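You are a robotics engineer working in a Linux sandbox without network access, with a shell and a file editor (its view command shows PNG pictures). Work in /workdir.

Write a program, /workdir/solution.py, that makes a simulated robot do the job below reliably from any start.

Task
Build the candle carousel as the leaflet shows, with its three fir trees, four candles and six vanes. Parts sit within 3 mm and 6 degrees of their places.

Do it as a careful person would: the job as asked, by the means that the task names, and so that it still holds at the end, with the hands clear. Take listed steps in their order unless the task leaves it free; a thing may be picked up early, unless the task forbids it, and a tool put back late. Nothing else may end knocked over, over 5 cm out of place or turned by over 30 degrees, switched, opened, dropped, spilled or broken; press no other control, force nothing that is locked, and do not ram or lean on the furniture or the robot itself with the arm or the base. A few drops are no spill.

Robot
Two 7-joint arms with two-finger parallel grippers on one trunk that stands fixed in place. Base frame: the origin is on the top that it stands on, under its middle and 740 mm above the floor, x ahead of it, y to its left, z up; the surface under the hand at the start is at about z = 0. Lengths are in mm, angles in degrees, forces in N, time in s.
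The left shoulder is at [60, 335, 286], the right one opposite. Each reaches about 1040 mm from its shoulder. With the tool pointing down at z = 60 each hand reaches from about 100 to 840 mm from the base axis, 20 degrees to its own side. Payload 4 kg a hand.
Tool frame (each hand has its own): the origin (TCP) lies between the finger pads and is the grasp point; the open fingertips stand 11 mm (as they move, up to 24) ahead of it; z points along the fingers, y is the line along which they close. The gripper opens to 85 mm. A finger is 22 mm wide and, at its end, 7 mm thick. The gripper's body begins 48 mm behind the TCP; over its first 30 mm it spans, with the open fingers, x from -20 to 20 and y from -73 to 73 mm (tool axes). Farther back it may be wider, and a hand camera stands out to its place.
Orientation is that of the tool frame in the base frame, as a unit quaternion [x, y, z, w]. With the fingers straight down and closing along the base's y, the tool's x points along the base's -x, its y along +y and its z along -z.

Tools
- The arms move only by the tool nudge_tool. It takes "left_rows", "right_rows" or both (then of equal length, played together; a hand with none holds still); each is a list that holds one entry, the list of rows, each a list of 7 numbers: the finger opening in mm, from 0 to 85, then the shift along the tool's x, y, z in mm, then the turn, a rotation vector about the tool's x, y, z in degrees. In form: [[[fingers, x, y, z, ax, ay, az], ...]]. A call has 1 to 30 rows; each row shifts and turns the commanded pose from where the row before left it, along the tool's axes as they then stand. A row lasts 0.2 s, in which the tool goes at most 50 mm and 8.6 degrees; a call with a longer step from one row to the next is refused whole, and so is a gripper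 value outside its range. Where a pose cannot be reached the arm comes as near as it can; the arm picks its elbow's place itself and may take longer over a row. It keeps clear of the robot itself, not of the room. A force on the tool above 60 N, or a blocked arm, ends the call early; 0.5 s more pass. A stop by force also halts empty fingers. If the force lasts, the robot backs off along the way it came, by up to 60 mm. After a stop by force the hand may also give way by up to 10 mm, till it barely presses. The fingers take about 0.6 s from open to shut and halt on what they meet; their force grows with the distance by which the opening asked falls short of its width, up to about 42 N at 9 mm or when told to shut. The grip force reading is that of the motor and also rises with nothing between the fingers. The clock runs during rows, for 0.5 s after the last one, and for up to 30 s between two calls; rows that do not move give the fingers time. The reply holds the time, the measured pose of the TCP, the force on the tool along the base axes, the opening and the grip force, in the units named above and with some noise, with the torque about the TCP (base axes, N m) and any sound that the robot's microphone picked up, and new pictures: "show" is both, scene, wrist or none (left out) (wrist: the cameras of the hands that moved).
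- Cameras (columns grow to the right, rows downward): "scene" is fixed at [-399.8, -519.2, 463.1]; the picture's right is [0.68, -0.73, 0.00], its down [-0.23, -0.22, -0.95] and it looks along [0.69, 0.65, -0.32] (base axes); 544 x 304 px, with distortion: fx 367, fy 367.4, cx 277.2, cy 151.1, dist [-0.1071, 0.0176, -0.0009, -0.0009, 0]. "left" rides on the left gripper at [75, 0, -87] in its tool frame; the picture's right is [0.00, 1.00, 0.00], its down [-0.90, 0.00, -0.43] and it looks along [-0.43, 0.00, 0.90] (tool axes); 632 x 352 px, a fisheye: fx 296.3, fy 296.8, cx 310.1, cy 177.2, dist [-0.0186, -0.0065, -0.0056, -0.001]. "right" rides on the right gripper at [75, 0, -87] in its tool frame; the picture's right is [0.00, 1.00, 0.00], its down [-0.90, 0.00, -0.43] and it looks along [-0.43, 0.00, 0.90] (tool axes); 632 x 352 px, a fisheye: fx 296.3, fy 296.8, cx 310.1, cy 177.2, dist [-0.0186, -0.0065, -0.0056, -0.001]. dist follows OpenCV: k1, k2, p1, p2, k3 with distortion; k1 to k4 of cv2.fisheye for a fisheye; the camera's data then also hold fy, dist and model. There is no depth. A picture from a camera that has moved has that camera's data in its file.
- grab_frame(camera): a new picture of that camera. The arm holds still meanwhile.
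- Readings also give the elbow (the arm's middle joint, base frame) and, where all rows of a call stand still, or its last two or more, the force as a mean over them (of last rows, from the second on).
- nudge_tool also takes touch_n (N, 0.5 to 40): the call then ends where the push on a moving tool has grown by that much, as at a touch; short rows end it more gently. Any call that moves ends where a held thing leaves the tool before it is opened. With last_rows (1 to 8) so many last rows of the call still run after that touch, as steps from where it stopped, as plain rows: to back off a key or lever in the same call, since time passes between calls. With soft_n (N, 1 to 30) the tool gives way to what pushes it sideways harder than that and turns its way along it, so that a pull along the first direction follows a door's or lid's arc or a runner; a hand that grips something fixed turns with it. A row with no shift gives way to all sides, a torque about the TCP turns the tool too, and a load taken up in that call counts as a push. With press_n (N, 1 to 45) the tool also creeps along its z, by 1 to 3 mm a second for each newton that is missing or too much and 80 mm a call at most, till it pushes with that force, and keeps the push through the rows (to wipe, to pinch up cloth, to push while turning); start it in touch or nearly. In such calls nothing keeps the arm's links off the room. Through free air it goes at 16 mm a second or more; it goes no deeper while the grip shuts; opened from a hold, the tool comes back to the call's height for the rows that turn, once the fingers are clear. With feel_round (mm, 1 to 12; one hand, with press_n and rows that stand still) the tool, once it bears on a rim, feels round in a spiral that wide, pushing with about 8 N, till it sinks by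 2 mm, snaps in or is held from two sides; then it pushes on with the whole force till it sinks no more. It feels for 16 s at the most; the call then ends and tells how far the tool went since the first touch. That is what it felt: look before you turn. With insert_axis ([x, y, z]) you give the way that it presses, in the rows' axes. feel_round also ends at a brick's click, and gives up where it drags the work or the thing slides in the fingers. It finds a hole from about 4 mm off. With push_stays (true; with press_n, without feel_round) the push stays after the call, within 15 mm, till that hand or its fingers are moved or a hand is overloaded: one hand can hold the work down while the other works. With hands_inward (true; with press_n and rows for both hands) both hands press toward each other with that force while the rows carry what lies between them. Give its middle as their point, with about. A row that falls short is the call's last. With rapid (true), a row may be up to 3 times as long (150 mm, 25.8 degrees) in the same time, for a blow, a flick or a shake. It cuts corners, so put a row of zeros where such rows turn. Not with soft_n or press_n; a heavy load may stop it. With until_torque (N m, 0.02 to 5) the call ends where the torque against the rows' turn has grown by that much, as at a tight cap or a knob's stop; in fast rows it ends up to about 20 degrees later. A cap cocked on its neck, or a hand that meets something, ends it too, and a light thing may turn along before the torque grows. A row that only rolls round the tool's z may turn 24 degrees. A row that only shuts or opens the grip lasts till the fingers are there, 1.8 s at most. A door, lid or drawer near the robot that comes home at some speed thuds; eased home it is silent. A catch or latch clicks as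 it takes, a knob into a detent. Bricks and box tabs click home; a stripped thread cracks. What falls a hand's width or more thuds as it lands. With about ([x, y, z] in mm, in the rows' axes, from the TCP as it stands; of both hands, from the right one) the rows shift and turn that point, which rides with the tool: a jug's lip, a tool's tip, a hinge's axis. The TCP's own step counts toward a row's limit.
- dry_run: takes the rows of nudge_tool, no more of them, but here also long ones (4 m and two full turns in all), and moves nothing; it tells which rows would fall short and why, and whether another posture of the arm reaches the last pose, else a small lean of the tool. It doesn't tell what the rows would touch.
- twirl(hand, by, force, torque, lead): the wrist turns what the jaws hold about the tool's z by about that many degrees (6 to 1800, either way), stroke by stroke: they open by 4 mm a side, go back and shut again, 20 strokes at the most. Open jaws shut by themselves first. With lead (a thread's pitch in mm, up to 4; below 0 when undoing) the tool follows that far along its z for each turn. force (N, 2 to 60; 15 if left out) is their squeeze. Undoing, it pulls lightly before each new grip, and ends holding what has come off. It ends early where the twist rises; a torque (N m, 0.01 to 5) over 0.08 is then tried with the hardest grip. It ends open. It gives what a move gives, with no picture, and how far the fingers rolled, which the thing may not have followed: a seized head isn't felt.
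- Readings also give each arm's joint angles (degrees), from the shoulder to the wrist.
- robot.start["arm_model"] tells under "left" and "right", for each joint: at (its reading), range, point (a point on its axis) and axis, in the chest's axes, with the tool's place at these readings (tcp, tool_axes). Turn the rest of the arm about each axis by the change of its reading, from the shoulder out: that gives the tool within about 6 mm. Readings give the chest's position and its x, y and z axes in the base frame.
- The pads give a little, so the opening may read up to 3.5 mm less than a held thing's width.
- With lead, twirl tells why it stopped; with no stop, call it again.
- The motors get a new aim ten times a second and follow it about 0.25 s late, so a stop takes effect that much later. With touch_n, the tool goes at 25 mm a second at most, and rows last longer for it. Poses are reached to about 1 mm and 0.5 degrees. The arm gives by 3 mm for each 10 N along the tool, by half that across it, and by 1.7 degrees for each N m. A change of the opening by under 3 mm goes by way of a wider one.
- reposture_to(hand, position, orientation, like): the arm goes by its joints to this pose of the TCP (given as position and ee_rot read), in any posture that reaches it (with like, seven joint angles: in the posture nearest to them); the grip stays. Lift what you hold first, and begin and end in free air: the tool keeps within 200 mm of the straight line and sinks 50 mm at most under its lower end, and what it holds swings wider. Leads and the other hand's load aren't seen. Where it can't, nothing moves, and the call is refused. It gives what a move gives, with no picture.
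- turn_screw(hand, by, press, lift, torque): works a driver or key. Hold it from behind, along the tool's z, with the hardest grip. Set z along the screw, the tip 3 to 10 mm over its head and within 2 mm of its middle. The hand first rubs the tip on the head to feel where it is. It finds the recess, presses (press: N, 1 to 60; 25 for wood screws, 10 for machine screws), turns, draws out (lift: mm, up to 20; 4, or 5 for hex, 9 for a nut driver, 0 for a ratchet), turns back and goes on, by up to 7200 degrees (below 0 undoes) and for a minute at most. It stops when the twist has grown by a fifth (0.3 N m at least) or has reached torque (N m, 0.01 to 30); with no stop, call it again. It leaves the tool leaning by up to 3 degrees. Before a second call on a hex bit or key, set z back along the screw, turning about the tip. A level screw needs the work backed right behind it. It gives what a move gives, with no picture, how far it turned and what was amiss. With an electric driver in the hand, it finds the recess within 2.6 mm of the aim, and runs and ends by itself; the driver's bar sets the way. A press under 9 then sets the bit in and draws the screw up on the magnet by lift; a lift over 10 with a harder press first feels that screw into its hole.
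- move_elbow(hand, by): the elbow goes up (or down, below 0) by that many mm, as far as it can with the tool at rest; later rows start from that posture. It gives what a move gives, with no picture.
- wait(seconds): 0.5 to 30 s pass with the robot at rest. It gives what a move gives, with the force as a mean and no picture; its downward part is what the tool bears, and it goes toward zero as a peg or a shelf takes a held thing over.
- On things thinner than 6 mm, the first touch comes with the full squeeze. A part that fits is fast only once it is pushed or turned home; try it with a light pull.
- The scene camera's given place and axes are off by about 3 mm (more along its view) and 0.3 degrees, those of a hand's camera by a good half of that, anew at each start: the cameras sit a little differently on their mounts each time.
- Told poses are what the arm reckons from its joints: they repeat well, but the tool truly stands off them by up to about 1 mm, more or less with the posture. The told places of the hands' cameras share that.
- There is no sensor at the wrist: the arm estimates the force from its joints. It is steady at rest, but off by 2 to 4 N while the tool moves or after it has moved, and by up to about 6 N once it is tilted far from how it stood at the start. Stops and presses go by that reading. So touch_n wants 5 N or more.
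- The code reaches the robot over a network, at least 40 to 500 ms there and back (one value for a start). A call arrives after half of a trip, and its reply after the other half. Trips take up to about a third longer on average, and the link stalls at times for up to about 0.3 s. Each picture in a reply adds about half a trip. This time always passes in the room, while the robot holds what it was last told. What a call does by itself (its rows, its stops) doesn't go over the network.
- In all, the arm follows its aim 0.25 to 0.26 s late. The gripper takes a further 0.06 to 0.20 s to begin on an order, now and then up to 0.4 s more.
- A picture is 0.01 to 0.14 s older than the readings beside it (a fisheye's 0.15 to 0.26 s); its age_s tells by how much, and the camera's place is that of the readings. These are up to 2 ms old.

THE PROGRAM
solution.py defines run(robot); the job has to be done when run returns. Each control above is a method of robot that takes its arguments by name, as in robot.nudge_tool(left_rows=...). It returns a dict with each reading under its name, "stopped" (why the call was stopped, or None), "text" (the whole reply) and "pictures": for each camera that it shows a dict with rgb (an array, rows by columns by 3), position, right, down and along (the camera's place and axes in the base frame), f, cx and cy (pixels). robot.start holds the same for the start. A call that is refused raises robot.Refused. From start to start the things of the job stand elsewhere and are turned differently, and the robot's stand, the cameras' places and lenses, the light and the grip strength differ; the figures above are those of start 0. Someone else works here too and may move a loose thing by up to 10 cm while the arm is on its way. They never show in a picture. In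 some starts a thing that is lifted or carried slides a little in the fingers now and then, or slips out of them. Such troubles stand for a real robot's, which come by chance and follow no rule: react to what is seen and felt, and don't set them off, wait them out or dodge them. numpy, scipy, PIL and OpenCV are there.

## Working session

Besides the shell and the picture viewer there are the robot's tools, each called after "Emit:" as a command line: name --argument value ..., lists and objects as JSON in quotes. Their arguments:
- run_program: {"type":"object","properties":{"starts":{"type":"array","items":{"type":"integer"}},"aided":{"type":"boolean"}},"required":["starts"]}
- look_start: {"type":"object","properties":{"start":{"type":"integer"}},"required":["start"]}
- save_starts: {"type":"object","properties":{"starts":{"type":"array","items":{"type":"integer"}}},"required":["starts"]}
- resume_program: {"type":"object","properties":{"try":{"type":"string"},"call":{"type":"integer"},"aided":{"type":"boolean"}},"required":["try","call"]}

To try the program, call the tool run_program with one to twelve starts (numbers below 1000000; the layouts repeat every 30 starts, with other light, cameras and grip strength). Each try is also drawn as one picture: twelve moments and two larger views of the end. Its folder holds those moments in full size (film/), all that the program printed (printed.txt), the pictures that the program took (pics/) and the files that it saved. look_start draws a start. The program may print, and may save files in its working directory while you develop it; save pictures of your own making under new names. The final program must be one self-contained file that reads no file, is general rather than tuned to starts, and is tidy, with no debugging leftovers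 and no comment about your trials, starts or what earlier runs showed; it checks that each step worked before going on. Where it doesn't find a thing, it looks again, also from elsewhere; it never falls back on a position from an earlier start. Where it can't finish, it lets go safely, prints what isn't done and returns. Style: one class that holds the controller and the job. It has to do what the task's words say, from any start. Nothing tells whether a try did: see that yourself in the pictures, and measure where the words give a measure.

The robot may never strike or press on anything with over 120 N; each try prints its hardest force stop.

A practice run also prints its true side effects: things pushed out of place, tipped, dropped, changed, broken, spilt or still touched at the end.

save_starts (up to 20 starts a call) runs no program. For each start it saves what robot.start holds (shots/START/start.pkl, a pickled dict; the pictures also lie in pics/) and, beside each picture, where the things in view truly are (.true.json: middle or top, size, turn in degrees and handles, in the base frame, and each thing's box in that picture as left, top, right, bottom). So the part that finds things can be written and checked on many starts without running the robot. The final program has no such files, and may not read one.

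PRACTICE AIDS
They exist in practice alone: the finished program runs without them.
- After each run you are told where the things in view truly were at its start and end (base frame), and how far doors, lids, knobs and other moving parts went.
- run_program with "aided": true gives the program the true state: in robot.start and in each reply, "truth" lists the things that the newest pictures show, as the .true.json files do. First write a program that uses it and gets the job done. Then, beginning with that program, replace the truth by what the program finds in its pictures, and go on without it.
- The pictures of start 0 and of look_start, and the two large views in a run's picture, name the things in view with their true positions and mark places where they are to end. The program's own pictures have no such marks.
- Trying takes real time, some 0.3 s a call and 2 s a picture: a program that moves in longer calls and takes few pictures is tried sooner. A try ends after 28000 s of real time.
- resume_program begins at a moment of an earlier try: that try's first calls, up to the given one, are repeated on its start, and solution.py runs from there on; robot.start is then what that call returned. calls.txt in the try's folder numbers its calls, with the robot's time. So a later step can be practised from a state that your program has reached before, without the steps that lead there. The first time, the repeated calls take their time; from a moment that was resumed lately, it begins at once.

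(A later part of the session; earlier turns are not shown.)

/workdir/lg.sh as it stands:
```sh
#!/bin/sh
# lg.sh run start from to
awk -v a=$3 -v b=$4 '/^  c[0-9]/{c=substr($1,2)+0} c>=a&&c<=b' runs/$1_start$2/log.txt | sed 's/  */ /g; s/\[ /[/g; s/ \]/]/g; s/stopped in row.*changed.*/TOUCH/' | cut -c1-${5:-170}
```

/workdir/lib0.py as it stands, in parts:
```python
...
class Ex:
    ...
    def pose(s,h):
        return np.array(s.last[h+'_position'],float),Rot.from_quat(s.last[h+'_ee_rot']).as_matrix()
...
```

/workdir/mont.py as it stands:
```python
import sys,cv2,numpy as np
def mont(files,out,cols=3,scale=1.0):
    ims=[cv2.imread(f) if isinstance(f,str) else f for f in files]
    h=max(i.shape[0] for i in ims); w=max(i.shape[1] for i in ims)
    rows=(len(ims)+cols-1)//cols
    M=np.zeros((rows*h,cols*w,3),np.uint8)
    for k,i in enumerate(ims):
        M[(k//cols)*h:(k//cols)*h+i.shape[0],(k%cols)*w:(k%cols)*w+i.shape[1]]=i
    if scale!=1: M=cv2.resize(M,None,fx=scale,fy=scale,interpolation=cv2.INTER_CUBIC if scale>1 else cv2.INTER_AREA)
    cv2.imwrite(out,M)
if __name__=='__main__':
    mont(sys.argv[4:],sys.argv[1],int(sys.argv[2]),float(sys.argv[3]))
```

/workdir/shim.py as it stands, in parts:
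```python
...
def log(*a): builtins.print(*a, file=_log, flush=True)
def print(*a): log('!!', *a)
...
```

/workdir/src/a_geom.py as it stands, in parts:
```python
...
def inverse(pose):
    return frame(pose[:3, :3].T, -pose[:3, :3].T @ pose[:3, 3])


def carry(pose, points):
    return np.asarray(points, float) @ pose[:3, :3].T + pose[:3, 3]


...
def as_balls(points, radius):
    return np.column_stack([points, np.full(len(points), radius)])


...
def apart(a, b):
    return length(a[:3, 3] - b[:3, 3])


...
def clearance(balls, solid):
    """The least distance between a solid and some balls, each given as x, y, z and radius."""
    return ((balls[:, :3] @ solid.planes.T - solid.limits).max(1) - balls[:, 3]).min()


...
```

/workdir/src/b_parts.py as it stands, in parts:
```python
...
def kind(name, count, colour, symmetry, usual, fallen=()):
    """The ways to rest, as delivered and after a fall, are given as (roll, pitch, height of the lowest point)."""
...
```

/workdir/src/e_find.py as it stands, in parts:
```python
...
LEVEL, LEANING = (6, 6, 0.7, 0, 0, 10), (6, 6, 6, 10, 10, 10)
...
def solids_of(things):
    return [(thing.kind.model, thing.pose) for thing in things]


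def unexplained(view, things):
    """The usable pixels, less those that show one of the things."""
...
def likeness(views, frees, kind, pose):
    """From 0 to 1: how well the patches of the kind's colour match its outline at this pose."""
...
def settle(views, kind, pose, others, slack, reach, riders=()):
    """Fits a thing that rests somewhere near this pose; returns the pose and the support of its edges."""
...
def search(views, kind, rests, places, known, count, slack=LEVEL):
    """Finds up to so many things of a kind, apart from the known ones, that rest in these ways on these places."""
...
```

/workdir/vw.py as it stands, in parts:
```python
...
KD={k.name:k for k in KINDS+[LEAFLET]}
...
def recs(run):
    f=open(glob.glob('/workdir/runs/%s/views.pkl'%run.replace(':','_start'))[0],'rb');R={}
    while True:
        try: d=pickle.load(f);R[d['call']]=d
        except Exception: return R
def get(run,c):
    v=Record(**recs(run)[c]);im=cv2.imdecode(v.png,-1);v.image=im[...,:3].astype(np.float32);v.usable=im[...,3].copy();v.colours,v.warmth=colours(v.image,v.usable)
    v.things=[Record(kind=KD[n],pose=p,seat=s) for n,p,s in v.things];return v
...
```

```bash
cd /workdir && sh lg.sh 015 69 492 515 150 | sed 's/  */ /g'; grep "walls\|found leaf" runs/015_start82/log.txt
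```

```text
 c492 look l
 grip vane merit 0.78 at [10.7 0.1 41.9] d [-0.3 -0. 0.4] [-0. -0.6 -0.2]
 locate hub merit 0.85 [279.4 105.3 176.1] [-85.6 0. 0.] d [-0.3 0.5 -0.3] [0. -0. -0.5]
 c493 881s l gl [282.3 66.1 248.9] err [-0.5 0.5 0.1] F [-0.9 -3.3 0.7] gap 12.2 
 c494 884s l gl {'touch_n': 7} [282.3 66.1 232.9] err [-0.3 -0.5 -0.2] F [-0.1 -2.2 -1.2] gap 12.2 
 c495 885s l gl {'touch_n': 9} [282.3 66.1 219.5] err [-0.1 -0.6 4.] F [-2.6 -2.8 6.9] gap 12.2 
 LOWERED vane height -0.9 calls 3 off [0.6 -0.1]
 c496 887s l gl [282.2 65.5 223.5] err [0. 0.2 0.1] F [-2.2 -2.7 -1.3] gap 22.1 
 c497 888s l gl [282.2 65.5 253.5] err [0. 1.4 -4.] F [-1. -2.2 -1.9] gap 22.1 
 c498 look l
 locate vane merit 0.82 [281.1 78.1 181.2] [-85.3 0. 0.] d [-0.4 0.8 -1.3] [0. 0. 0.2]
 c499 890s l gl [282.2 66.9 295.] err [0. -0.2 0.1] F [-1.3 -2.4 -2.1] gap 22.1 
PICK vane [317.7 413.5 14.7] left grip 0 [317.1 427.7 56.1] [-87.7 -3. 180.] cost 2.9 cpu 0.6
 c500 894s l rep [335.9 131.6 256.2] err [0.2 -0.5 -0.1] F [0.2 -1.8 -1.6] gap 22.1 
 c501 897s l rep [366.3 207.7 219.2] err [0.4 0.3 0.3] F [-1.5 -3.6 0.1] gap 22.1 
 c502 901s l rep [372.5 287.6 184.9] err [-0.1 0.1 0.4] F [-0.9 -1.1 -0.8] gap 22.1 
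 c503 904s l rep [355.1 363.4 153.7] err [-0.4 0.1 0.] F [-1. -2.2 -2.] gap 22.1 
 c504 908s l rep [317.1 427.7 126.1] err [-0.2 -0.3 0.3] F [0.2 -2.4 -0.5] gap 22.1 
 c505 909s l gl [317.1 427.7 126.1] err [-0.2 -0.3 -0.2] F [-0.1 -2.6 -0.7] gap 25.9 
 c506 look l
 locate vane merit 0.96 [317.1 414.8 14.6] [92.4 3. -0.] d [-0.6 1.3 -0.1] [-0. -0. 0.1]
 c507 910s l gl [316.5 429. 127.9] err [-0.3 0.1 0.2] F [-0.7 -3.1 0.1] gap 25.9 
 c508 914s l gl {'touch_n': 9} [316.5 429. 57.9] err [-0.4 -1.2 -0.6] F [-0.4 -3.6 -1.9] gap 25.9 
 c509 915s l gl [316.5 429. 57.9] err [-0.2 -1.1 -0.5] F [0.3 -3.4 -0.3] gap 12.2 
 c510 916s l gl [316.5 429. 127.9] err [0. -0.5 -0.1] F [-0.9 -1.7 -3.8] gap 12.2 
 c511 look l
 grip vane merit 0.76 at [-3.2 -0.2 55.] d [-15.1 -0.2 11.] [0.4 -24.2 -0.2]
PUT vane left [318.8 132. 235.5] [-145.6 -24.2 179.6] cost 0.8
 c512 919s l rep [365. 295.6 188.6] err [-0.5 -0.2 0.2] F [-0.6 -2.3 -4.3] gap 12.2 
 c513 921s l rep [331.4 141.9 276.] err [1.1 0.2 1.8] F [1.2 -0.1 -3.7] gap 12.2 
 c514 look l
 grip vane merit 0.90 at [-16.9 -0.6 47.7] d [-13.7 -0.5 -7.3] [-0.1 -29.5 -0.3]
 locate hub merit 0.03 [279.4 105.3 176.1] [-85.6 0. 0.] d [0. 0. 0.] [0. 0. 0.]
!! Setback: the hub is not where it should be
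SEEK hub [279.4 105.3 176.1] [-85.6 0. 0.]
 c515 925s l rep [445.9 185.9 381.7] err [-0.2 -0.2 -0.4] F [-1.5 -4. -1.8] gap 12.2 
walls 698.0 792.0
 found leaflet 0.62 [497.2 195.7   0. ] [0. 0. 0.]
 found leaflet 0.10 [ 498.3 -414.5   -0. ] [ 2.2 -0.  -0. ]
```

```bash
cd /workdir && python3 vw.py 015:69 498 506 511 514 $(grep -A14 -m1 "^SEEK hub" runs/015_start69/log.txt | grep look | head -2 | sed 's/ *c\([0-9]*\).*/\1/')
```

```text
(no output)
```

View /workdir/v/a.png

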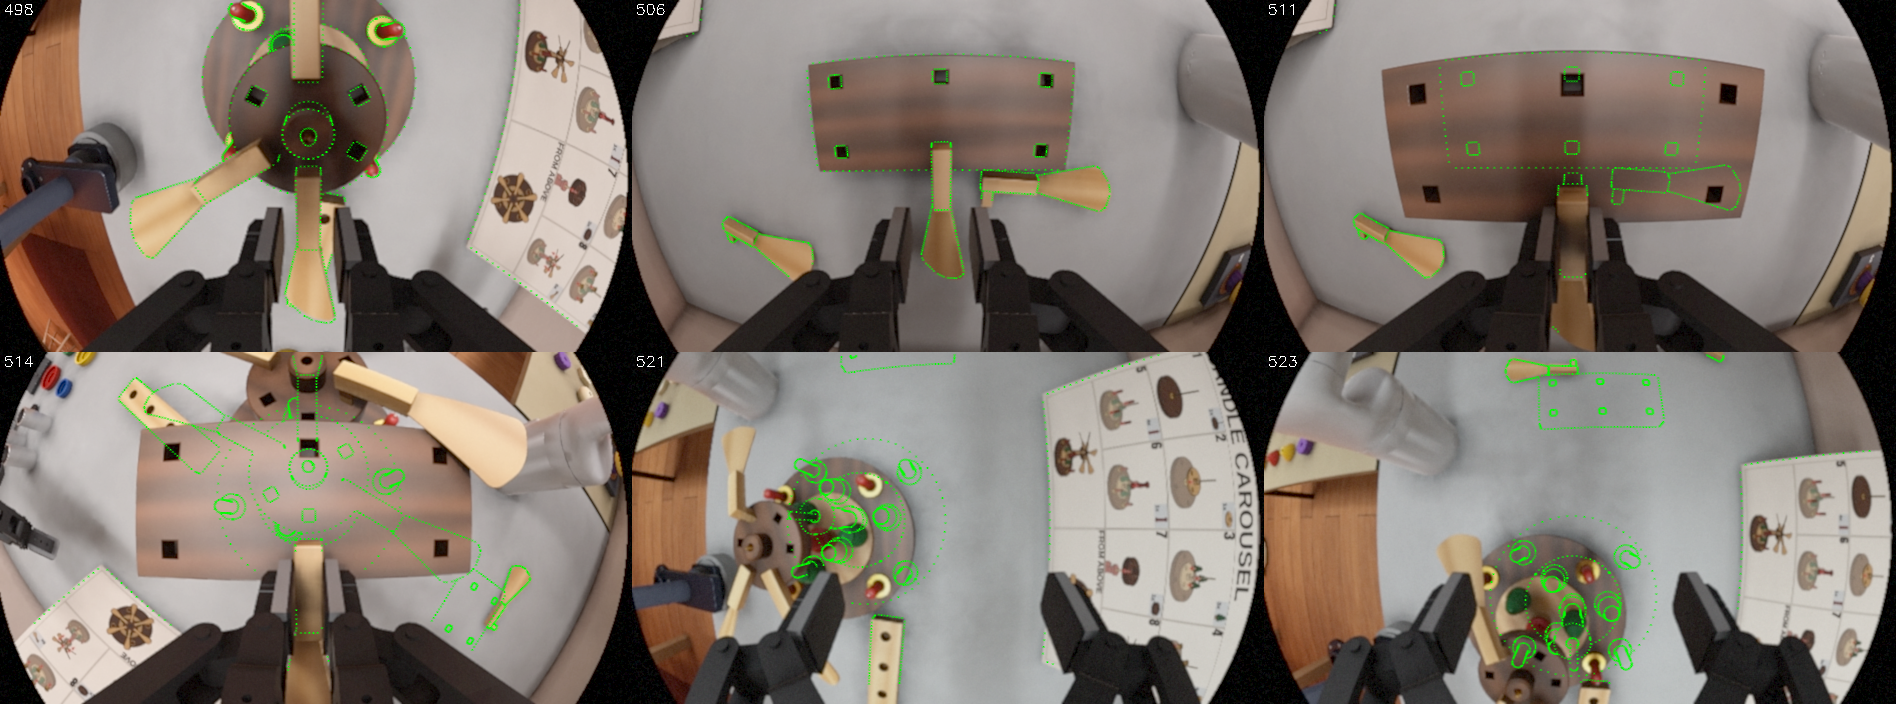

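```bash
cd /workdir && cat > t37.py <<'E'
from vw import *
import os
R={}
for d in sorted(glob.glob('runs/01[345]*')):
    run=os.path.basename(d).replace('_start',':');recs.cache_clear();D=recs(run);cs=[c for c in D if c<1100]
    for a,b in zip(cs,cs[1:]):
        h=D[b]['hand'];H=D[b]['held'][h]
        if H and H[0] in('vane','candle') and not any(D[a]['held'].values()) and apart(D[a]['tool'],D[b]['tool'])<15:
            A,B=get(run,a),get(run,b);k=KD[H[0]+' rack'];r=[t for t in A.things if t.kind is k]
            p=min([t for t in A.things if t.kind.name==H[0]],key=lambda t:apart(t.pose,A.tool))
            if not r or clearance(as_balls([carry(inverse(r[0].pose),p.pose[:3,3])],0),k.model.solids[0])>0: continue
            m=[]
            for v in(A,B):
                O=[t for t in v.things if t.kind is not k];q,s=settle([v],k,r[0].pose,solids_of(O),LEVEL,8);m.append((s,likeness([v],[unexplained(v,O)],k,q)))
            R.setdefault(H[0],[]).append((round(m[1][0]*m[1][1]/(m[0][0]*m[0][1]+1e-3),2),run,b,np.round(m,2).ravel().tolist()))
for k in R:
    print(k,len(R[k]),'least before',sorted(round(x[3][0]*x[3][1],2) for x in R[k])[:6])
    for x in sorted(R[k])[:4]: print(x)
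E
python3 t37.py; python3 - <<'E'
import glob,re
L=[]
for f in sorted(glob.glob('runs/01[0-5]*/log.txt')):
    s=open(f).read();b,w=map(float,re.search(r'walls (\S+) (\S+)',s).groups())
    L+=[(round(w-float(y)),round(b-float(x)),float(m)) for m,x,y in re.findall(r'found leaflet (\S+) \[ *(\S+) +(\S+)',s)]
A=[l for l in L if l[0]<900];print(len(A),min(A),max(A),min(l[2] for l in A));print(sorted(l for l in L if l[0]>900))
E
sh lg.sh 015 85 560 607 135 | grep -v "look\|rep " | sed 's/  */ /g'
```

```text
candle 104 least before [0.32, 0.32, 0.34, 0.4, 0.41, 0.44]
(np.float64(0.82), '015:85', 220, [1.0, 0.89, 0.93, 0.78])
(np.float64(0.84), '014:58', 302, [0.95, 0.92, 0.78, 0.93])
(np.float64(0.85), '013:41', 561, [0.82, 0.96, 0.69, 0.98])
(np.float64(0.87), '013:41', 502, [0.98, 0.89, 0.95, 0.8])
vane 20 least before [0.15, 0.44, 0.48, 0.5, 0.52, 0.56]
(np.float64(0.01), '015:69', 511, [0.98, 0.51, 0.2, 0.02])
(np.float64(0.02), '015:89', 423, [0.97, 0.5, 0.14, 0.06])
(np.float64(0.76), '015:89', 450, [0.36, 0.42, 0.35, 0.33])
(np.float64(0.95), '013:41', 875, [0.98, 0.62, 0.96, 0.6])
 c562 1074s l gl [476.1 504.9 100.4] err [0.3 0.1 -0.4] F [-1.4 0.3 -0.2] gap 23.1 
 locate vane merit 0.86 [457.5 532.3 4.4] [-111.8 -5.1 -82.] d [-0.3 -0.4 0.4] [-0. 0. -0.]
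 c564 1076s l gl [475.8 504.6 100.7] err [0.2 -0.4 0.6] F [-1.6 0.8 -0.6] gap 23.1 
 c565 1079s l gl {'touch_n': 9} [475.8 504.6 30.7] err [0.7 -0.5 0.2] F [-0.4 0.9 -0.9] gap 22.8 
 c566 1080s l gl [475.8 504.6 30.7] err [1.1 -0.5 1.6] F [0.3 0. 2.] gap 14.1 
 c567 1082s l gl [476.9 504.1 102.3] err [0. 0. -1.3] F [-0.5 0. -1.9] gap 13.5 
 grip vane merit 0.54 at [23.3 -20.5 23.5] d [2.2 0.5 1.2] [-1.3 -4.6 1.8]
MEET left ['[489. -206. 147.9] [43.5 50.3 141.]', '[459.2 -260.4 194.1] [-27.3 38.7 -129.5]'] cpu 5.6
 c576 1106s r gl [459.2 -312.5 223.8] err [-0.1 0.6 -0.2] F [1.3 0.1 -1.3] gap 24.9 
 grip vane merit 0.53 at [20.9 -21.2 26.5] d [-2.5 -0.7 3.] [-0. -29.6 0.1]
 c579 1110s r gl [463.3 -269. 237.] err [-0.4 0.4 0.3] F [0.2 0.3 -0.3] gap 24.9 
 c580 1114s r gl {'touch_n': 9} [463.3 -216.9 207.2] err [0.2 1. 0.8] F [-0.6 0. -0.6] gap 24.9 
 c581 1115s r gl [463.3 -216.9 207.2] err [0.1 0.9 0.7] F [-0.8 -0.1 -0.9] gap 0.0 
 c582 1116s r gl [463.3 -216.9 207.2] err [0.1 0.9 0.7] F [-0.7 -0.3 -0.9] gap 24.9 
!! Setback: the right hand did not get hold of the vane
 c583 1118s r gl [463.3 -269. 237.] err [-0.3 0.1 0.8] F [0.9 -0.9 -0.5] gap 24.9 
 grip vane merit 0.47 at [20.6 -21.3 26.] d [-0.2 -0.1 -0.5] [0.1 0.2 -0.2]
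MEET left ['[202.1 -10.7 221.6] [101. 50.4 -145.2]', '[222.6 -36.7 280.1] [-91.3 54. 152.9]'] cpu 9.7
 grip vane merit 0.31 at [24.6 -20.9 10.] d [4. 0.3 -16.1] [-0.4 37.4 -0.9]
 c592 1142s r gl [232.7 -118.4 293.2] err [-0.4 -0.4 0.2] F [0.5 0. -3.] gap 24.9 
 c593 1144s r gl {'touch_n': 9} [206.3 -74.6 261.8] err [22.3 -36.5 26.1] F [-0.7 1.3 -2.3] gap 24.9 
!! Setback: the right hand did not get to its goal: 
 c594 1146s r gl [254.9 -154.9 319.3] err [-1.1 -0.1 0.1] F [-0.7 1.1 -2.4] gap 24.9 
 grip vane merit 0.38 at [24.6 -21. 10.] d [-0. -0.1 -0.] [-0.1 0.2 -0.4]
MEET left ['[190.9 -4.9 157.] [125.6 16.8 -179.8]', '[235.1 -67.7 163.8] [18.3 50.8 -111.1]'] cpu 10.5
 grip vane merit 0.63 at [18.3 -21.7 0.2] d [-6.3 -0.7 -9.7] [-0.4 42.4 0.8]
 c606 1183s r gl [266.8 -108.3 115.4] err [0.6 -2.2 30.4] F [-0.7 -0.4 -2.4] gap 24.9 stopped in row the arm was blocked (forearm on !!
!! Setback: the right hand did not get to its goal: stopped in row 8 (right hand): the arm was blocked (forearm on something outside); 
 grip vane merit 0.64 at [18.4 -21.7 0.3] d [0.2 0.1 0.1] [0.1 -0.1 0.5]
MEET left ['[201.3 79.8 147.8] [158. -2.2 -90.]', '[222.8 -6.4 148.6] [-158. 36.7 90.]'] cpu 11.5Traceback (most recent call last):
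  File "<stdin>", line 4, in <module>
AttributeError: 'NoneType' object has no attribute 'groups'
```

```bash
cd /workdir; wc -l src/*.py; cat build.sh; ls
```

```text
  205 src/a_geom.py
   62 src/b_parts.py
  117 src/c_vision.py
  100 src/d_view.py
  191 src/e_find.py
   54 src/f_room.py
  110 src/g_arm.py
   97 src/h_steps.py
  740 src/i_job.py
 1676 total
#!/bin/sh
cd /workdir; cat src/[a-z]_*.py > solution.py
[ "$1" = final ] || cat shim.py >> solution.py
[ "$1" = drops ] && echo "DROPS.update(turntable=.15, tree=.12, socket=.1, candle=.1, column=.3, hub=.3, vane=.04)" >> solution.py
true
body.py
build.sh
cam.py
ed.py
fin.py
kin0.py
lg.sh
lib0.py
lint.py
meas.py
mock.py
mockall.sh
mont.py
nat.py
pics
runs
shim.py
shots
solution.py
src
st.py
start0
t1.py
t10.py
t11.py
t12.py
t13.py
t14.py
t15.py
t16.py
t17.py
t18.py
t19.py
t2.py
t20.py
t21.py
t22.py
t23.py
t24.py
t25.py
t26.py
t27.py
t28.py
t29.py
t3.py
t30.py
t31.py
t32.py
t33.py
t34.py
t35.py
t36.py
t37.py
t4.py
t5.py
t6.py
t7.py
t8.py
t9.py
v
vw.py
```

```bash
cd /workdir; sed -n 1,420p src/i_job.py
```

```text
# ---------------------------------------------------------------- the job

MOST_ACTIONS, MOST_SETBACKS_IN_A_ROW = 220, 14


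class Setback(Exception):
    """Something did not go as planned."""


class Carousel:
    """Controls the robot, keeps track of the things on the table and builds the carousel."""

    def __init__(self, robot):
        self.robot = robot
        self.reading = robot.start
        self.aim = {hand: self.tool(hand) for hand in SIDES}
        self.opening = dict.fromkeys(SIDES, 85)
        self.held = dict.fromkeys(SIDES)
        self.way_out = dict.fromkeys(SIDES)
        self.offsets = {hand: mount_offset(robot.start["pictures"][hand]) for hand in SIDES}
        self.things, self.lost = [], []
        self.attempt = None
        self.moves_with_part = self.setbacks = 0
        self.inspected = False
        self.set_walls(690, max(self.aim["left"][1, 3], shoulder("left")[1]) + 200)

    # ------------------------------------------------------------ readings and plain moves

    def tool(self, hand):
        return frame(Rotation.from_quat(self.reading[f"{hand}_ee_rot"]).as_matrix(), self.reading[f"{hand}_position"])

    def joints(self, hand):
        return np.array(self.reading[f"{hand}_joint angles"], float)

    def gap(self, hand):
        return self.reading[f"{hand}_finger_gap"]

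    def command(self, hand, goal, control, **arguments):
        """Calls one of the robot's controls and checks what came of it. Tells whether it ended at a touch."""
        self.reading = control(**arguments)
        stopped, tool = self.reading["stopped"] or "", self.tool(hand)
        touched = "as much as was asked" in stopped
        fell_short = not touched and (stopped or apart(tool, goal) > 8)
        if touched:
            way = unit(goal[:3, 3] - self.aim[hand][:3, 3])
            goal = shift(*way * (way @ (tool - goal)[:3, 3])) @ goal
        if apart(tool, goal) > 1.6:
            goal = frame(goal[:3, :3], tool[:3, 3])
        self.aim[hand] = tool if fell_short else goal
        for holder, held in self.held.items():
            if held:
                held.thing.pose = self.tool(holder) @ inverse(held.pose)
            if held and (self.gap(holder) < 0.4 * held.width or holder == hand and "left the tool" in stopped):
                self.held[holder] = None
                self.lose(held.thing)
                raise Setback(f"the {held.thing.kind.name} left the {holder} hand")
        if fell_short:
            raise Setback(f"the {hand} hand did not get to its goal: {stopped}")
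        return touched

    def follow(self, hand, poses, **options):
        """Takes the tool through the poses, one a row. Tells whether that ended at a touch."""
        for first in range(0, len(poses), 30):
            part = [self.aim[hand], *poses[first:first + 30]]
            rows = [[self.opening[hand], *carry(inverse(a), b[:3, 3]), *twist(a, b)] for a, b in zip(part, part[1:])]
            options[f"{hand}_rows"] = [np.array(rows, float).tolist()]
            if self.command(hand, part[-1], self.robot.nudge_tool, **options):
                return True
        return False

    def glide(self, hand, goal, stride=30, **options):
        """Moves the tool in a straight line, so many mm a row."""
        start = self.aim[hand]
        way, rotation = goal[:3, 3] - start[:3, 3], twist(start, goal)
        shares = np.linspace(0, 1, int(max(length(way) / stride, length(rotation) / 5)) + 2)[1:, None]
        axes = start[:3, :3] @ Rotation.from_rotvec(shares * rotation, degrees=True).as_matrix()
        return self.follow(hand, list(map(frame, axes, start[:3, 3] + shares * way)), **options)

    def fingers(self, hand, opening):
        if opening != self.opening[hand]:
            self.opening[hand] = opening
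            self.follow(hand, [self.aim[hand]] * 2)

    def narrow(self, hand, opening):
        self.fingers(hand, min(self.opening[hand], opening))

    def look(self, hand):
        self.follow(hand, [self.aim[hand]], show="wrist")
        other = OTHER_HAND[hand]
        balls = np.vstack([arm_balls(hand, self.joints(hand)), arm_balls(other, self.joints(other)),
                           carry_balls(self.tool(other), hand_balls(round(self.gap(other))))])
        picture = self.reading["pictures"][hand]
        return make_view(picture, self.tool(hand)[:3, 3], self.gap(hand), self.offsets[hand], balls)

    # ------------------------------------------------------------ keeping clear

    def set_walls(self, back, side):
        self.back, self.side = back, side
        self.fixtures = surroundings(back, side) + ROBOT_FEET

    def others(self, *things):
        return [thing for thing in self.things if all(thing is not other for other in things)]

    def resting(self, skip=None):
        return self.others(skip, *(held.thing for held in self.held.values() if held))

    def clearances(self, balls, skip=None):
        """How far the balls are from each fixture and from each thing that is not in a hand."""
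        gaps = [clearance(balls, solid) for solid in self.fixtures]
        for thing in self.resting(skip):
            model = thing.kind.model
            near = balls[length(balls[:, :3] - carry(thing.pose, model.middle)) < model.radius + balls[:, 3] + 60]
            near = carry_balls(inverse(thing.pose), near)
            gaps.append(min(clearance(near, solid) for solid in model.solids) if len(near) else 60)
        return np.array(gaps)

    def body(self, hand, joints):
        """Balls that cover the arm, the hand and its load at these joint angles."""
        tool, held = links(hand, joints)[1], self.held[hand]
        load = [carry_balls(tool @ inverse(held.pose), held.thing.kind.model.balls)] if held else []
        return np.vstack([arm_balls(hand, joints), carry_balls(tool, hand_balls(round(self.gap(hand)))), *load])

    def stance(self, hand, tool, gaps, way=np.zeros(3), rise=0, skip=None, margin=1.5):
        """How the arm can be at this pose with these finger gaps, and go out along the way with the last; or None."""
        outside = shift(*way) @ tool
        for swing in (0, 30, -30):
            inner = posture(hand, tool, swing)
            outer = None if inner is None else posture(hand, outside, swing)
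            if outer is None or np.abs(outer - inner).max() > 60:
                continue
            *staying, leaving = (carry_balls(tool, hand_balls(round(gap))) for gap in gaps)
            balls = np.vstack([*staying, swept(leaving, UP * rise), swept(leaving + (0, 0, rise, 0), way - UP * rise),
                               arm_balls(hand, inner), arm_balls(hand, outer)])
            room = np.append(self.clearances(balls, skip), gap_between(balls, arm_balls(OTHER_HAND[hand], PARKED)) - 15)
            if room.min() > margin:
                crossing, backward = max(-SIDES[hand] * tool[1, 3], 0) / 150, max(inner[0] - 110, 0) / 15
                strain = np.exp(-min(joint_room(inner), joint_room(outer)) / 10) + abs(swing) / 30
                strain += max(crossing, crossing ** 2) + backward
                return Record(hand=hand, tool=tool, joints=inner, way=way, balls=balls,
                              outside=Record(tool=outside, joints=outer), cost=strain + 3 * np.exp(-room / 6).sum())
        return None

    def effort(self, stance, thing=None):
        """The stance's cost, with that of getting there and of having failed on the thing in the like of it."""
        failed = sum(turned_by(other.tool, stance.tool) < 40 for other in (thing.failures if thing else []))
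        journey = np.abs(stance.outside.joints - self.joints(stance.hand)).max()
        return stance.cost + journey / 200 + failed * (failed + 1)

    @staticmethod
    def exits(hand, stop):
        """The stop itself, and stops above it, behind it and nearer to the shoulder; folded, to pass the trunk."""
        inward = unit((shoulder(hand) - stop.tool[:3, 3]) * (1, 1, 0))
        tools = [shift(*UP * rise + aside) @ stop.tool for rise in (0, 50, 110, 190, 290)
                 for aside in (np.zeros(3), -70 * stop.tool[:3, 2], 100 * inward, 220 * inward)][1:]
        postures = [posture(hand, tool, np.clip(stop.joints[2], -30, 30)) for tool in tools]
        if stop.joints[0] > 80:
            roll = np.clip(stop.joints[6], -90, 90)
            postures += [FOLDED + (bearing, 0, 0, 0, 0, 0, roll) for bearing in (stop.joints[0], 50)]
        return [stop] + [Record(tool=links(hand, joints)[1], joints=joints)
                         for joints in postures if joints is not None]

    def route(self, hand, goal):
        """The legs of the shortest way by the joints that keeps clear of everything; or None."""
        other = self.body(OTHER_HAND[hand], self.joints(OTHER_HAND[hand]))

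        def room(first, second):
            balls = np.vstack([self.body(hand, joints) for joints in stages(first, second, 12)])
            return np.append(self.clearances(balls), gap_between(balls, other) / 2)

        start = Record(tool=self.aim[hand], joints=self.joints(hand))
        at_start, at_goal = room(start, start), room(goal, goal)
        if at_goal[-1] < 3 or at_goal[len(self.fixtures):].min() < -1 or at_goal.min() < -20:
            return None
        at_ends = np.minimum(np.minimum(at_start, at_goal), 35)
        needed = np.minimum(at_ends - 2, 0.6 * at_ends)
        return shortest_way(self.exits(hand, start) + self.exits(hand, goal)[::-1],
                            lambda *leg: (room(*leg) > needed).all())

    def swing(self, hand, start, stop):
        """Turns all joints evenly from one stop to the next, in stages so short that the arm makes no detour."""
        for joints in stages(start, stop, 220)[1:]:
            tool = links(hand, joints)[1]
            try:
                self.command(hand, tool, partial(self.robot.reposture_to, hand=hand), position=tool[:3, 3].tolist(),
                             orientation=Rotation.from_matrix(tool[:3, :3]).as_quat().tolist(), like=joints.tolist())
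            except self.robot.Refused:
                self.glide(hand, tool)

    def travel(self, hand, goal, detours=True):
        legs = self.route(hand, goal)
        for parked in (OTHER_HAND[hand], hand):
            if legs is None and detours:
                self.park(parked)
                legs = self.route(hand, goal)
        if legs is None:
            raise Setback(f"there is no free way for the {hand} hand")
        for leg in legs:
            self.swing(hand, *leg)

    def park(self, hand):
        tool = links(hand, PARKED)[1]
        if apart(self.aim[hand], tool) > 5:
            self.travel(hand, Record(tool=tool, joints=PARKED), detours=False)

    def approach(self, stance):
        """Goes to the outer end of the stance's way, with the other arm well out of it."""
        other = OTHER_HAND[stance.hand]
        if gap_between(stance.balls, self.body(other, self.joints(other))) < 60:
            self.park(other)
        self.travel(stance.hand, stance.outside)

    def withdraw(self, hand):
        way, self.way_out[hand] = self.way_out[hand], None
        if way is not None:
            self.glide(hand, shift(*way) @ self.aim[hand], 20)

    # ------------------------------------------------------------ finding things

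    def overlook(self, x, y, height=420):
        """A list with one view straight down from about this place; empty if no hand can get there."""
        place = shift(np.clip(x, 180, self.back - 230), min(y, self.side - 190), height)
        for hand, facing in product(sorted(SIDES, key=lambda hand: -y * SIDES[hand]), (90, 0, -90, 180)):
            stance = self.stance(hand, place @ turn("z", facing) @ DOWNWARD @ turn("y", 25), [85], margin=25)
            if stance and not self.held[hand]:
                self.park(OTHER_HAND[hand])
                self.travel(hand, stance)
                self.fingers(hand, 85)
                return [self.look(hand)]
        return []

    def look_around(self, pose):
        """Views of a place from four sides, as far as the walls allow."""
        middle = np.clip(pose[:3, 3] - (0, 40, 0), (250, -np.inf, 0), (self.back - 300, self.side - 260, 0))
        views = [view for x, y, _ in middle + 110 * spokes(4)
                 for view in self.overlook(x, y, height=310) or self.overlook(x, y)]
        return views or self.look_along()

    def look_along(self):
        """Views of the whole table, from other places than those of the survey."""
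        rows = np.arange(self.side - WORKPLACE, self.side - 60, 130)
        return [view for x, y in zip(cycle((270, 450)), rows) for view in self.overlook(x, y, height=380)]

    def survey(self):
        """Lifts the hands, goes along the table to find the walls, and then finds the things."""
        for hand in SIDES:
            self.glide(hand, shift(z=max(400 - self.aim[hand][2, 3], 0)) @ self.aim[hand])
        views, side, first = [], None, shoulder("left")[1]
        for y in np.arange(first, first + 800, 170):
            self.set_walls(self.back, max(self.side, y + 200))
            views += self.overlook(370, y)
            side = find_wall(views, 1, (first + 100, y + 420), (100, 690))
            if side:
                break
        self.set_walls(self.back, side or self.side)
        if self.side - y > 280:
            views += self.overlook(370, self.side)
        for y in np.arange(first - 170, self.side - WORKPLACE - 90, -170):
            views += self.overlook(370, y)
        self.set_walls(find_wall(views, 0, (600, 900), (self.side - WORKPLACE, self.side)) or self.back, self.side)
        self.things = find_leaflets(views, self.back, self.side)
        for kind in KINDS:
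            self.things += search(views, kind, kind.usual, self.table_places(), self.things, kind.count)
            for _ in range(kind.count - len(self.all_of(kind))):
                self.miss(kind)

    def table_places(self):
        return grid((-40, self.back - 12), (self.side - WORKPLACE, self.side - 12), (0, 0), 3)

    def all_of(self, kind):
        return [thing for thing in self.things if thing.kind is kind]

    def seated(self):
        return [thing for step in STEPS for thing in self.all_of(step.kind) if thing.seat]

    def carried_by(self, thing):
        return [other for other in self.things if other.seat and other.seat.parent is thing]

    def move(self, thing, pose):
        """Notes a thing's new pose; what sits on it goes along."""
        for other in self.carried_by(thing):
            self.move(other, pose @ inverse(thing.pose) @ other.pose)
        thing.pose = pose

    def lose(self, thing):
        """Notes that a thing has to be looked for, and so has what sat on it."""
        self.things = self.others(thing)
        self.lost.append(thing)
        for other in self.carried_by(thing):
            self.lose(other)

    def miss(self, kind):
        self.lose(new_thing(kind, shift(*self.table_places().mean(0)), 0))

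    def locate(self, thing, views, turns=True):
        """Finds a thing again, at or near its noted place. Tells whether it has all but kept that place."""
        kind, others, noted = thing.kind, self.others(thing), thing.pose
        if thing.seat or self.carried_by(thing):
            pose, thing.merit = settle_seated(views, kind, noted, solids_of(others), turns, self.carried_by(thing))
        else:
            pose, support = settle(views, kind, noted, solids_of(others), LEVEL, 12)
            thing.merit = support * likeness(views, [unexplained(view, others) for view in views], kind, pose)
            if thing.merit < FAIR_MERIT:
                places = self.table_places()
                places = places[length((places - carry(noted, kind.model.middle))[:, :2]) < 140]
                for found in search(views, kind, [noted], places, others, 1):
                    if found.merit > thing.merit + 0.05:
                        pose, thing.merit = found.pose, found.merit
        if thing.merit < LEAST_MERIT:
            self.lose(thing)
            raise Setback(f"the {kind.name} is not where it should be")
        self.move(thing, pose)
        return apart(pose, noted) < 10 and turned_by(pose, noted) < 8

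    def check(self, thing, views):
        """Makes sure that a part sits all the way down in its seat."""
        self.locate(thing, views)
        if thing.pose[2, 3] > (thing.seat.parent.pose @ thing.seat.pose)[2, 3] + 3:
            thing.seat = None
            raise Setback(f"the {thing.kind.name} is not all the way down")

    def matches(self, thing, views):
        """For each of the thing's inner points that should be in sight: whether the view has its colour there."""
        return colours_shown(views, thing.kind, thing.pose, solids_of(self.others(thing))) == thing.kind.colour

    def review(self, things, views):
        """Finds those of the things again that should be well in sight. A part that leans is no longer in its seat."""
        for thing in things:
            if len(self.matches(thing, views)) < 35 or any(thing is lost for lost in self.lost):
                continue
            riders = np.concatenate([[True], *(self.matches(rider, views) for rider in self.carried_by(thing))])
            with suppress(Setback):
                self.locate(thing, views, turns=riders.mean() < 0.5)
                if thing.seat and thing.merit < 0.6:
                    thing.pose = with_lean(views, thing.kind, thing.pose, solids_of(self.others(thing)))
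                    thing.seat = thing.seat if is_upright(thing.pose) else None

    def in_a_seat(self, kind, views):
        """The parts of this kind that the views show in seats that were taken to be free."""
        found = []
        for seat in [seat for step in STEPS if step.kind is kind for seat in self.free_seats(step)]:
            pose, merit = settle_seated(views, kind, seat.parent.pose @ seat.pose, solids_of(self.things))
            if merit > FAIR_MERIT and apart(pose, seat.parent.pose @ seat.pose) < 4:
                found.append(new_thing(kind, pose, merit, seat))
        return found

    def seek(self):
        """Looks for a lost thing around the place where it was last, and then all over the table."""
        lost = self.lost[0]
        views = self.look_around(lost.pose)
        near = [thing for thing in self.resting() if length((thing.pose - lost.pose)[:2, 3]) < 170]
        self.review([thing for thing in near if not thing.seat and thing.kind is not LEAFLET], views)
        found = self.in_a_seat(lost.kind, views)
        found += search_fallen(views, lost.kind, self.table_places(), self.things + found)
        if not any(thing.merit > FAIR_MERIT for thing in found):
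            found += search_fallen(self.look_along(), lost.kind, self.table_places(), self.things)
        del self.lost[0]
        if not found:
            raise Setback(f"the {lost.kind.name} is not to be seen")
        self.things.append(max(found, key=lambda thing: thing.merit * (1.4 if thing.seat else 1)))
        self.things[-1].failures = lost.failures
        if any(thing.kind is BASE for thing in near):
            self.review(self.seated(), views)

    def inspect(self):
        """Checks each part of the finished carousel."""
        self.review(self.seated(), self.look_around(self.all_of(BASE)[0].pose))
        self.inspected = not self.lost

    def measure_grip(self, hand, view):
        """Finds out how the held part sits in the fingers. That it has slid is believed only on good evidence."""
        held = self.held[hand]

        def refit(slide, slack=(3, 0.7, 3, 1, 5, 1), reaches=(14, 10, 6, 4, 2, 2)):
            start = view.tool @ shift(z=15) @ slide @ shift(z=-15) @ inverse(held.pose)
            return fit([view], held.thing.kind.model, start, slack, axes=view.tool[:3, :3], reaches=reaches)

        pose, support = refit(np.eye(4), (0.7, 0.5, 0.7, 0.5, 1, 1), (3, 2, 2))
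        slides = product((0, 7), range(-36, 37, 12)) if support < 0.55 else [(0, 0)]
        slid = best_fit(refit(shift(z=out) @ turn("y", angle)) for out, angle in slides)
        if slid[1] > support + 0.1:
            pose, support = slid
        held.thing.pose, held.thing.merit, held.pose = pose, support, inverse(pose) @ view.tool

    # ------------------------------------------------------------ choosing grips

    def free_seats(self, step):
        taken = [thing.seat for thing in self.all_of(step.kind) if thing.seat]
        parents = [parent for parent in self.all_of(step.parent) if parent.seat or parent.kind is BASE]
        return [Record(parent=parent, pose=pose) for parent, pose in product(parents, step.seats)
                if not any(seat.parent is parent and seat.pose is pose for seat in taken)]

    def placings(self, step, hand, grip):
        """The stances in which the hand can put the part into a free seat with this grip."""
        if not grip.places:
            return []
        stances, way = [], aiming_way(step, grip)
        for seat, angle in product(self.free_seats(step), step.spins):
            pose = spin(seat.parent.pose @ seat.pose, angle)
            stance = self.stance(hand, shift(z=1.5) @ pose @ grip.pose, (grip.width, grip.width + 10),
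                                 pose[:3, :3] @ way, step.depth, margin=0.5)
            if stance:
                stances.append(Record(seat=seat, angle=angle, **vars(stance)))
        return stances

    def outlook(self, step, hand, grip):
        """A cost for what remains to be done once the hand has the part in this grip."""
        return min([stance.cost for stance in self.placings(step, hand, grip)], default=12 if grip.places else 18)

    def pickings(self, step, thing, hand, grip):
        """The stances in which the hand can take the resting part with this grip, a little higher where need be."""
        stances = []
        for angle in step.spins if is_upright(thing.pose) or thing.kind is VANE else range(0, 360, 10):
            tool = spin(thing.pose, angle) @ grip.skew @ grip.pose
            if tool[2, 2] > -0.35:
                continue
            tips = np.vstack([carry_balls(tool, hand_balls(gap)) for gap in (grip.width, grip.opening)])
            for rise in np.arange(max(floor_of(thing) + 2 - lowest(tips), 0), 6, 2)[:2]:
                stance = self.stance(hand, shift(z=rise) @ tool, (grip.width, grip.opening), UP * step.lift, skip=thing)
                if stance:
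                    stance.cost += 2 * max(rise - 2.5, 0)
```

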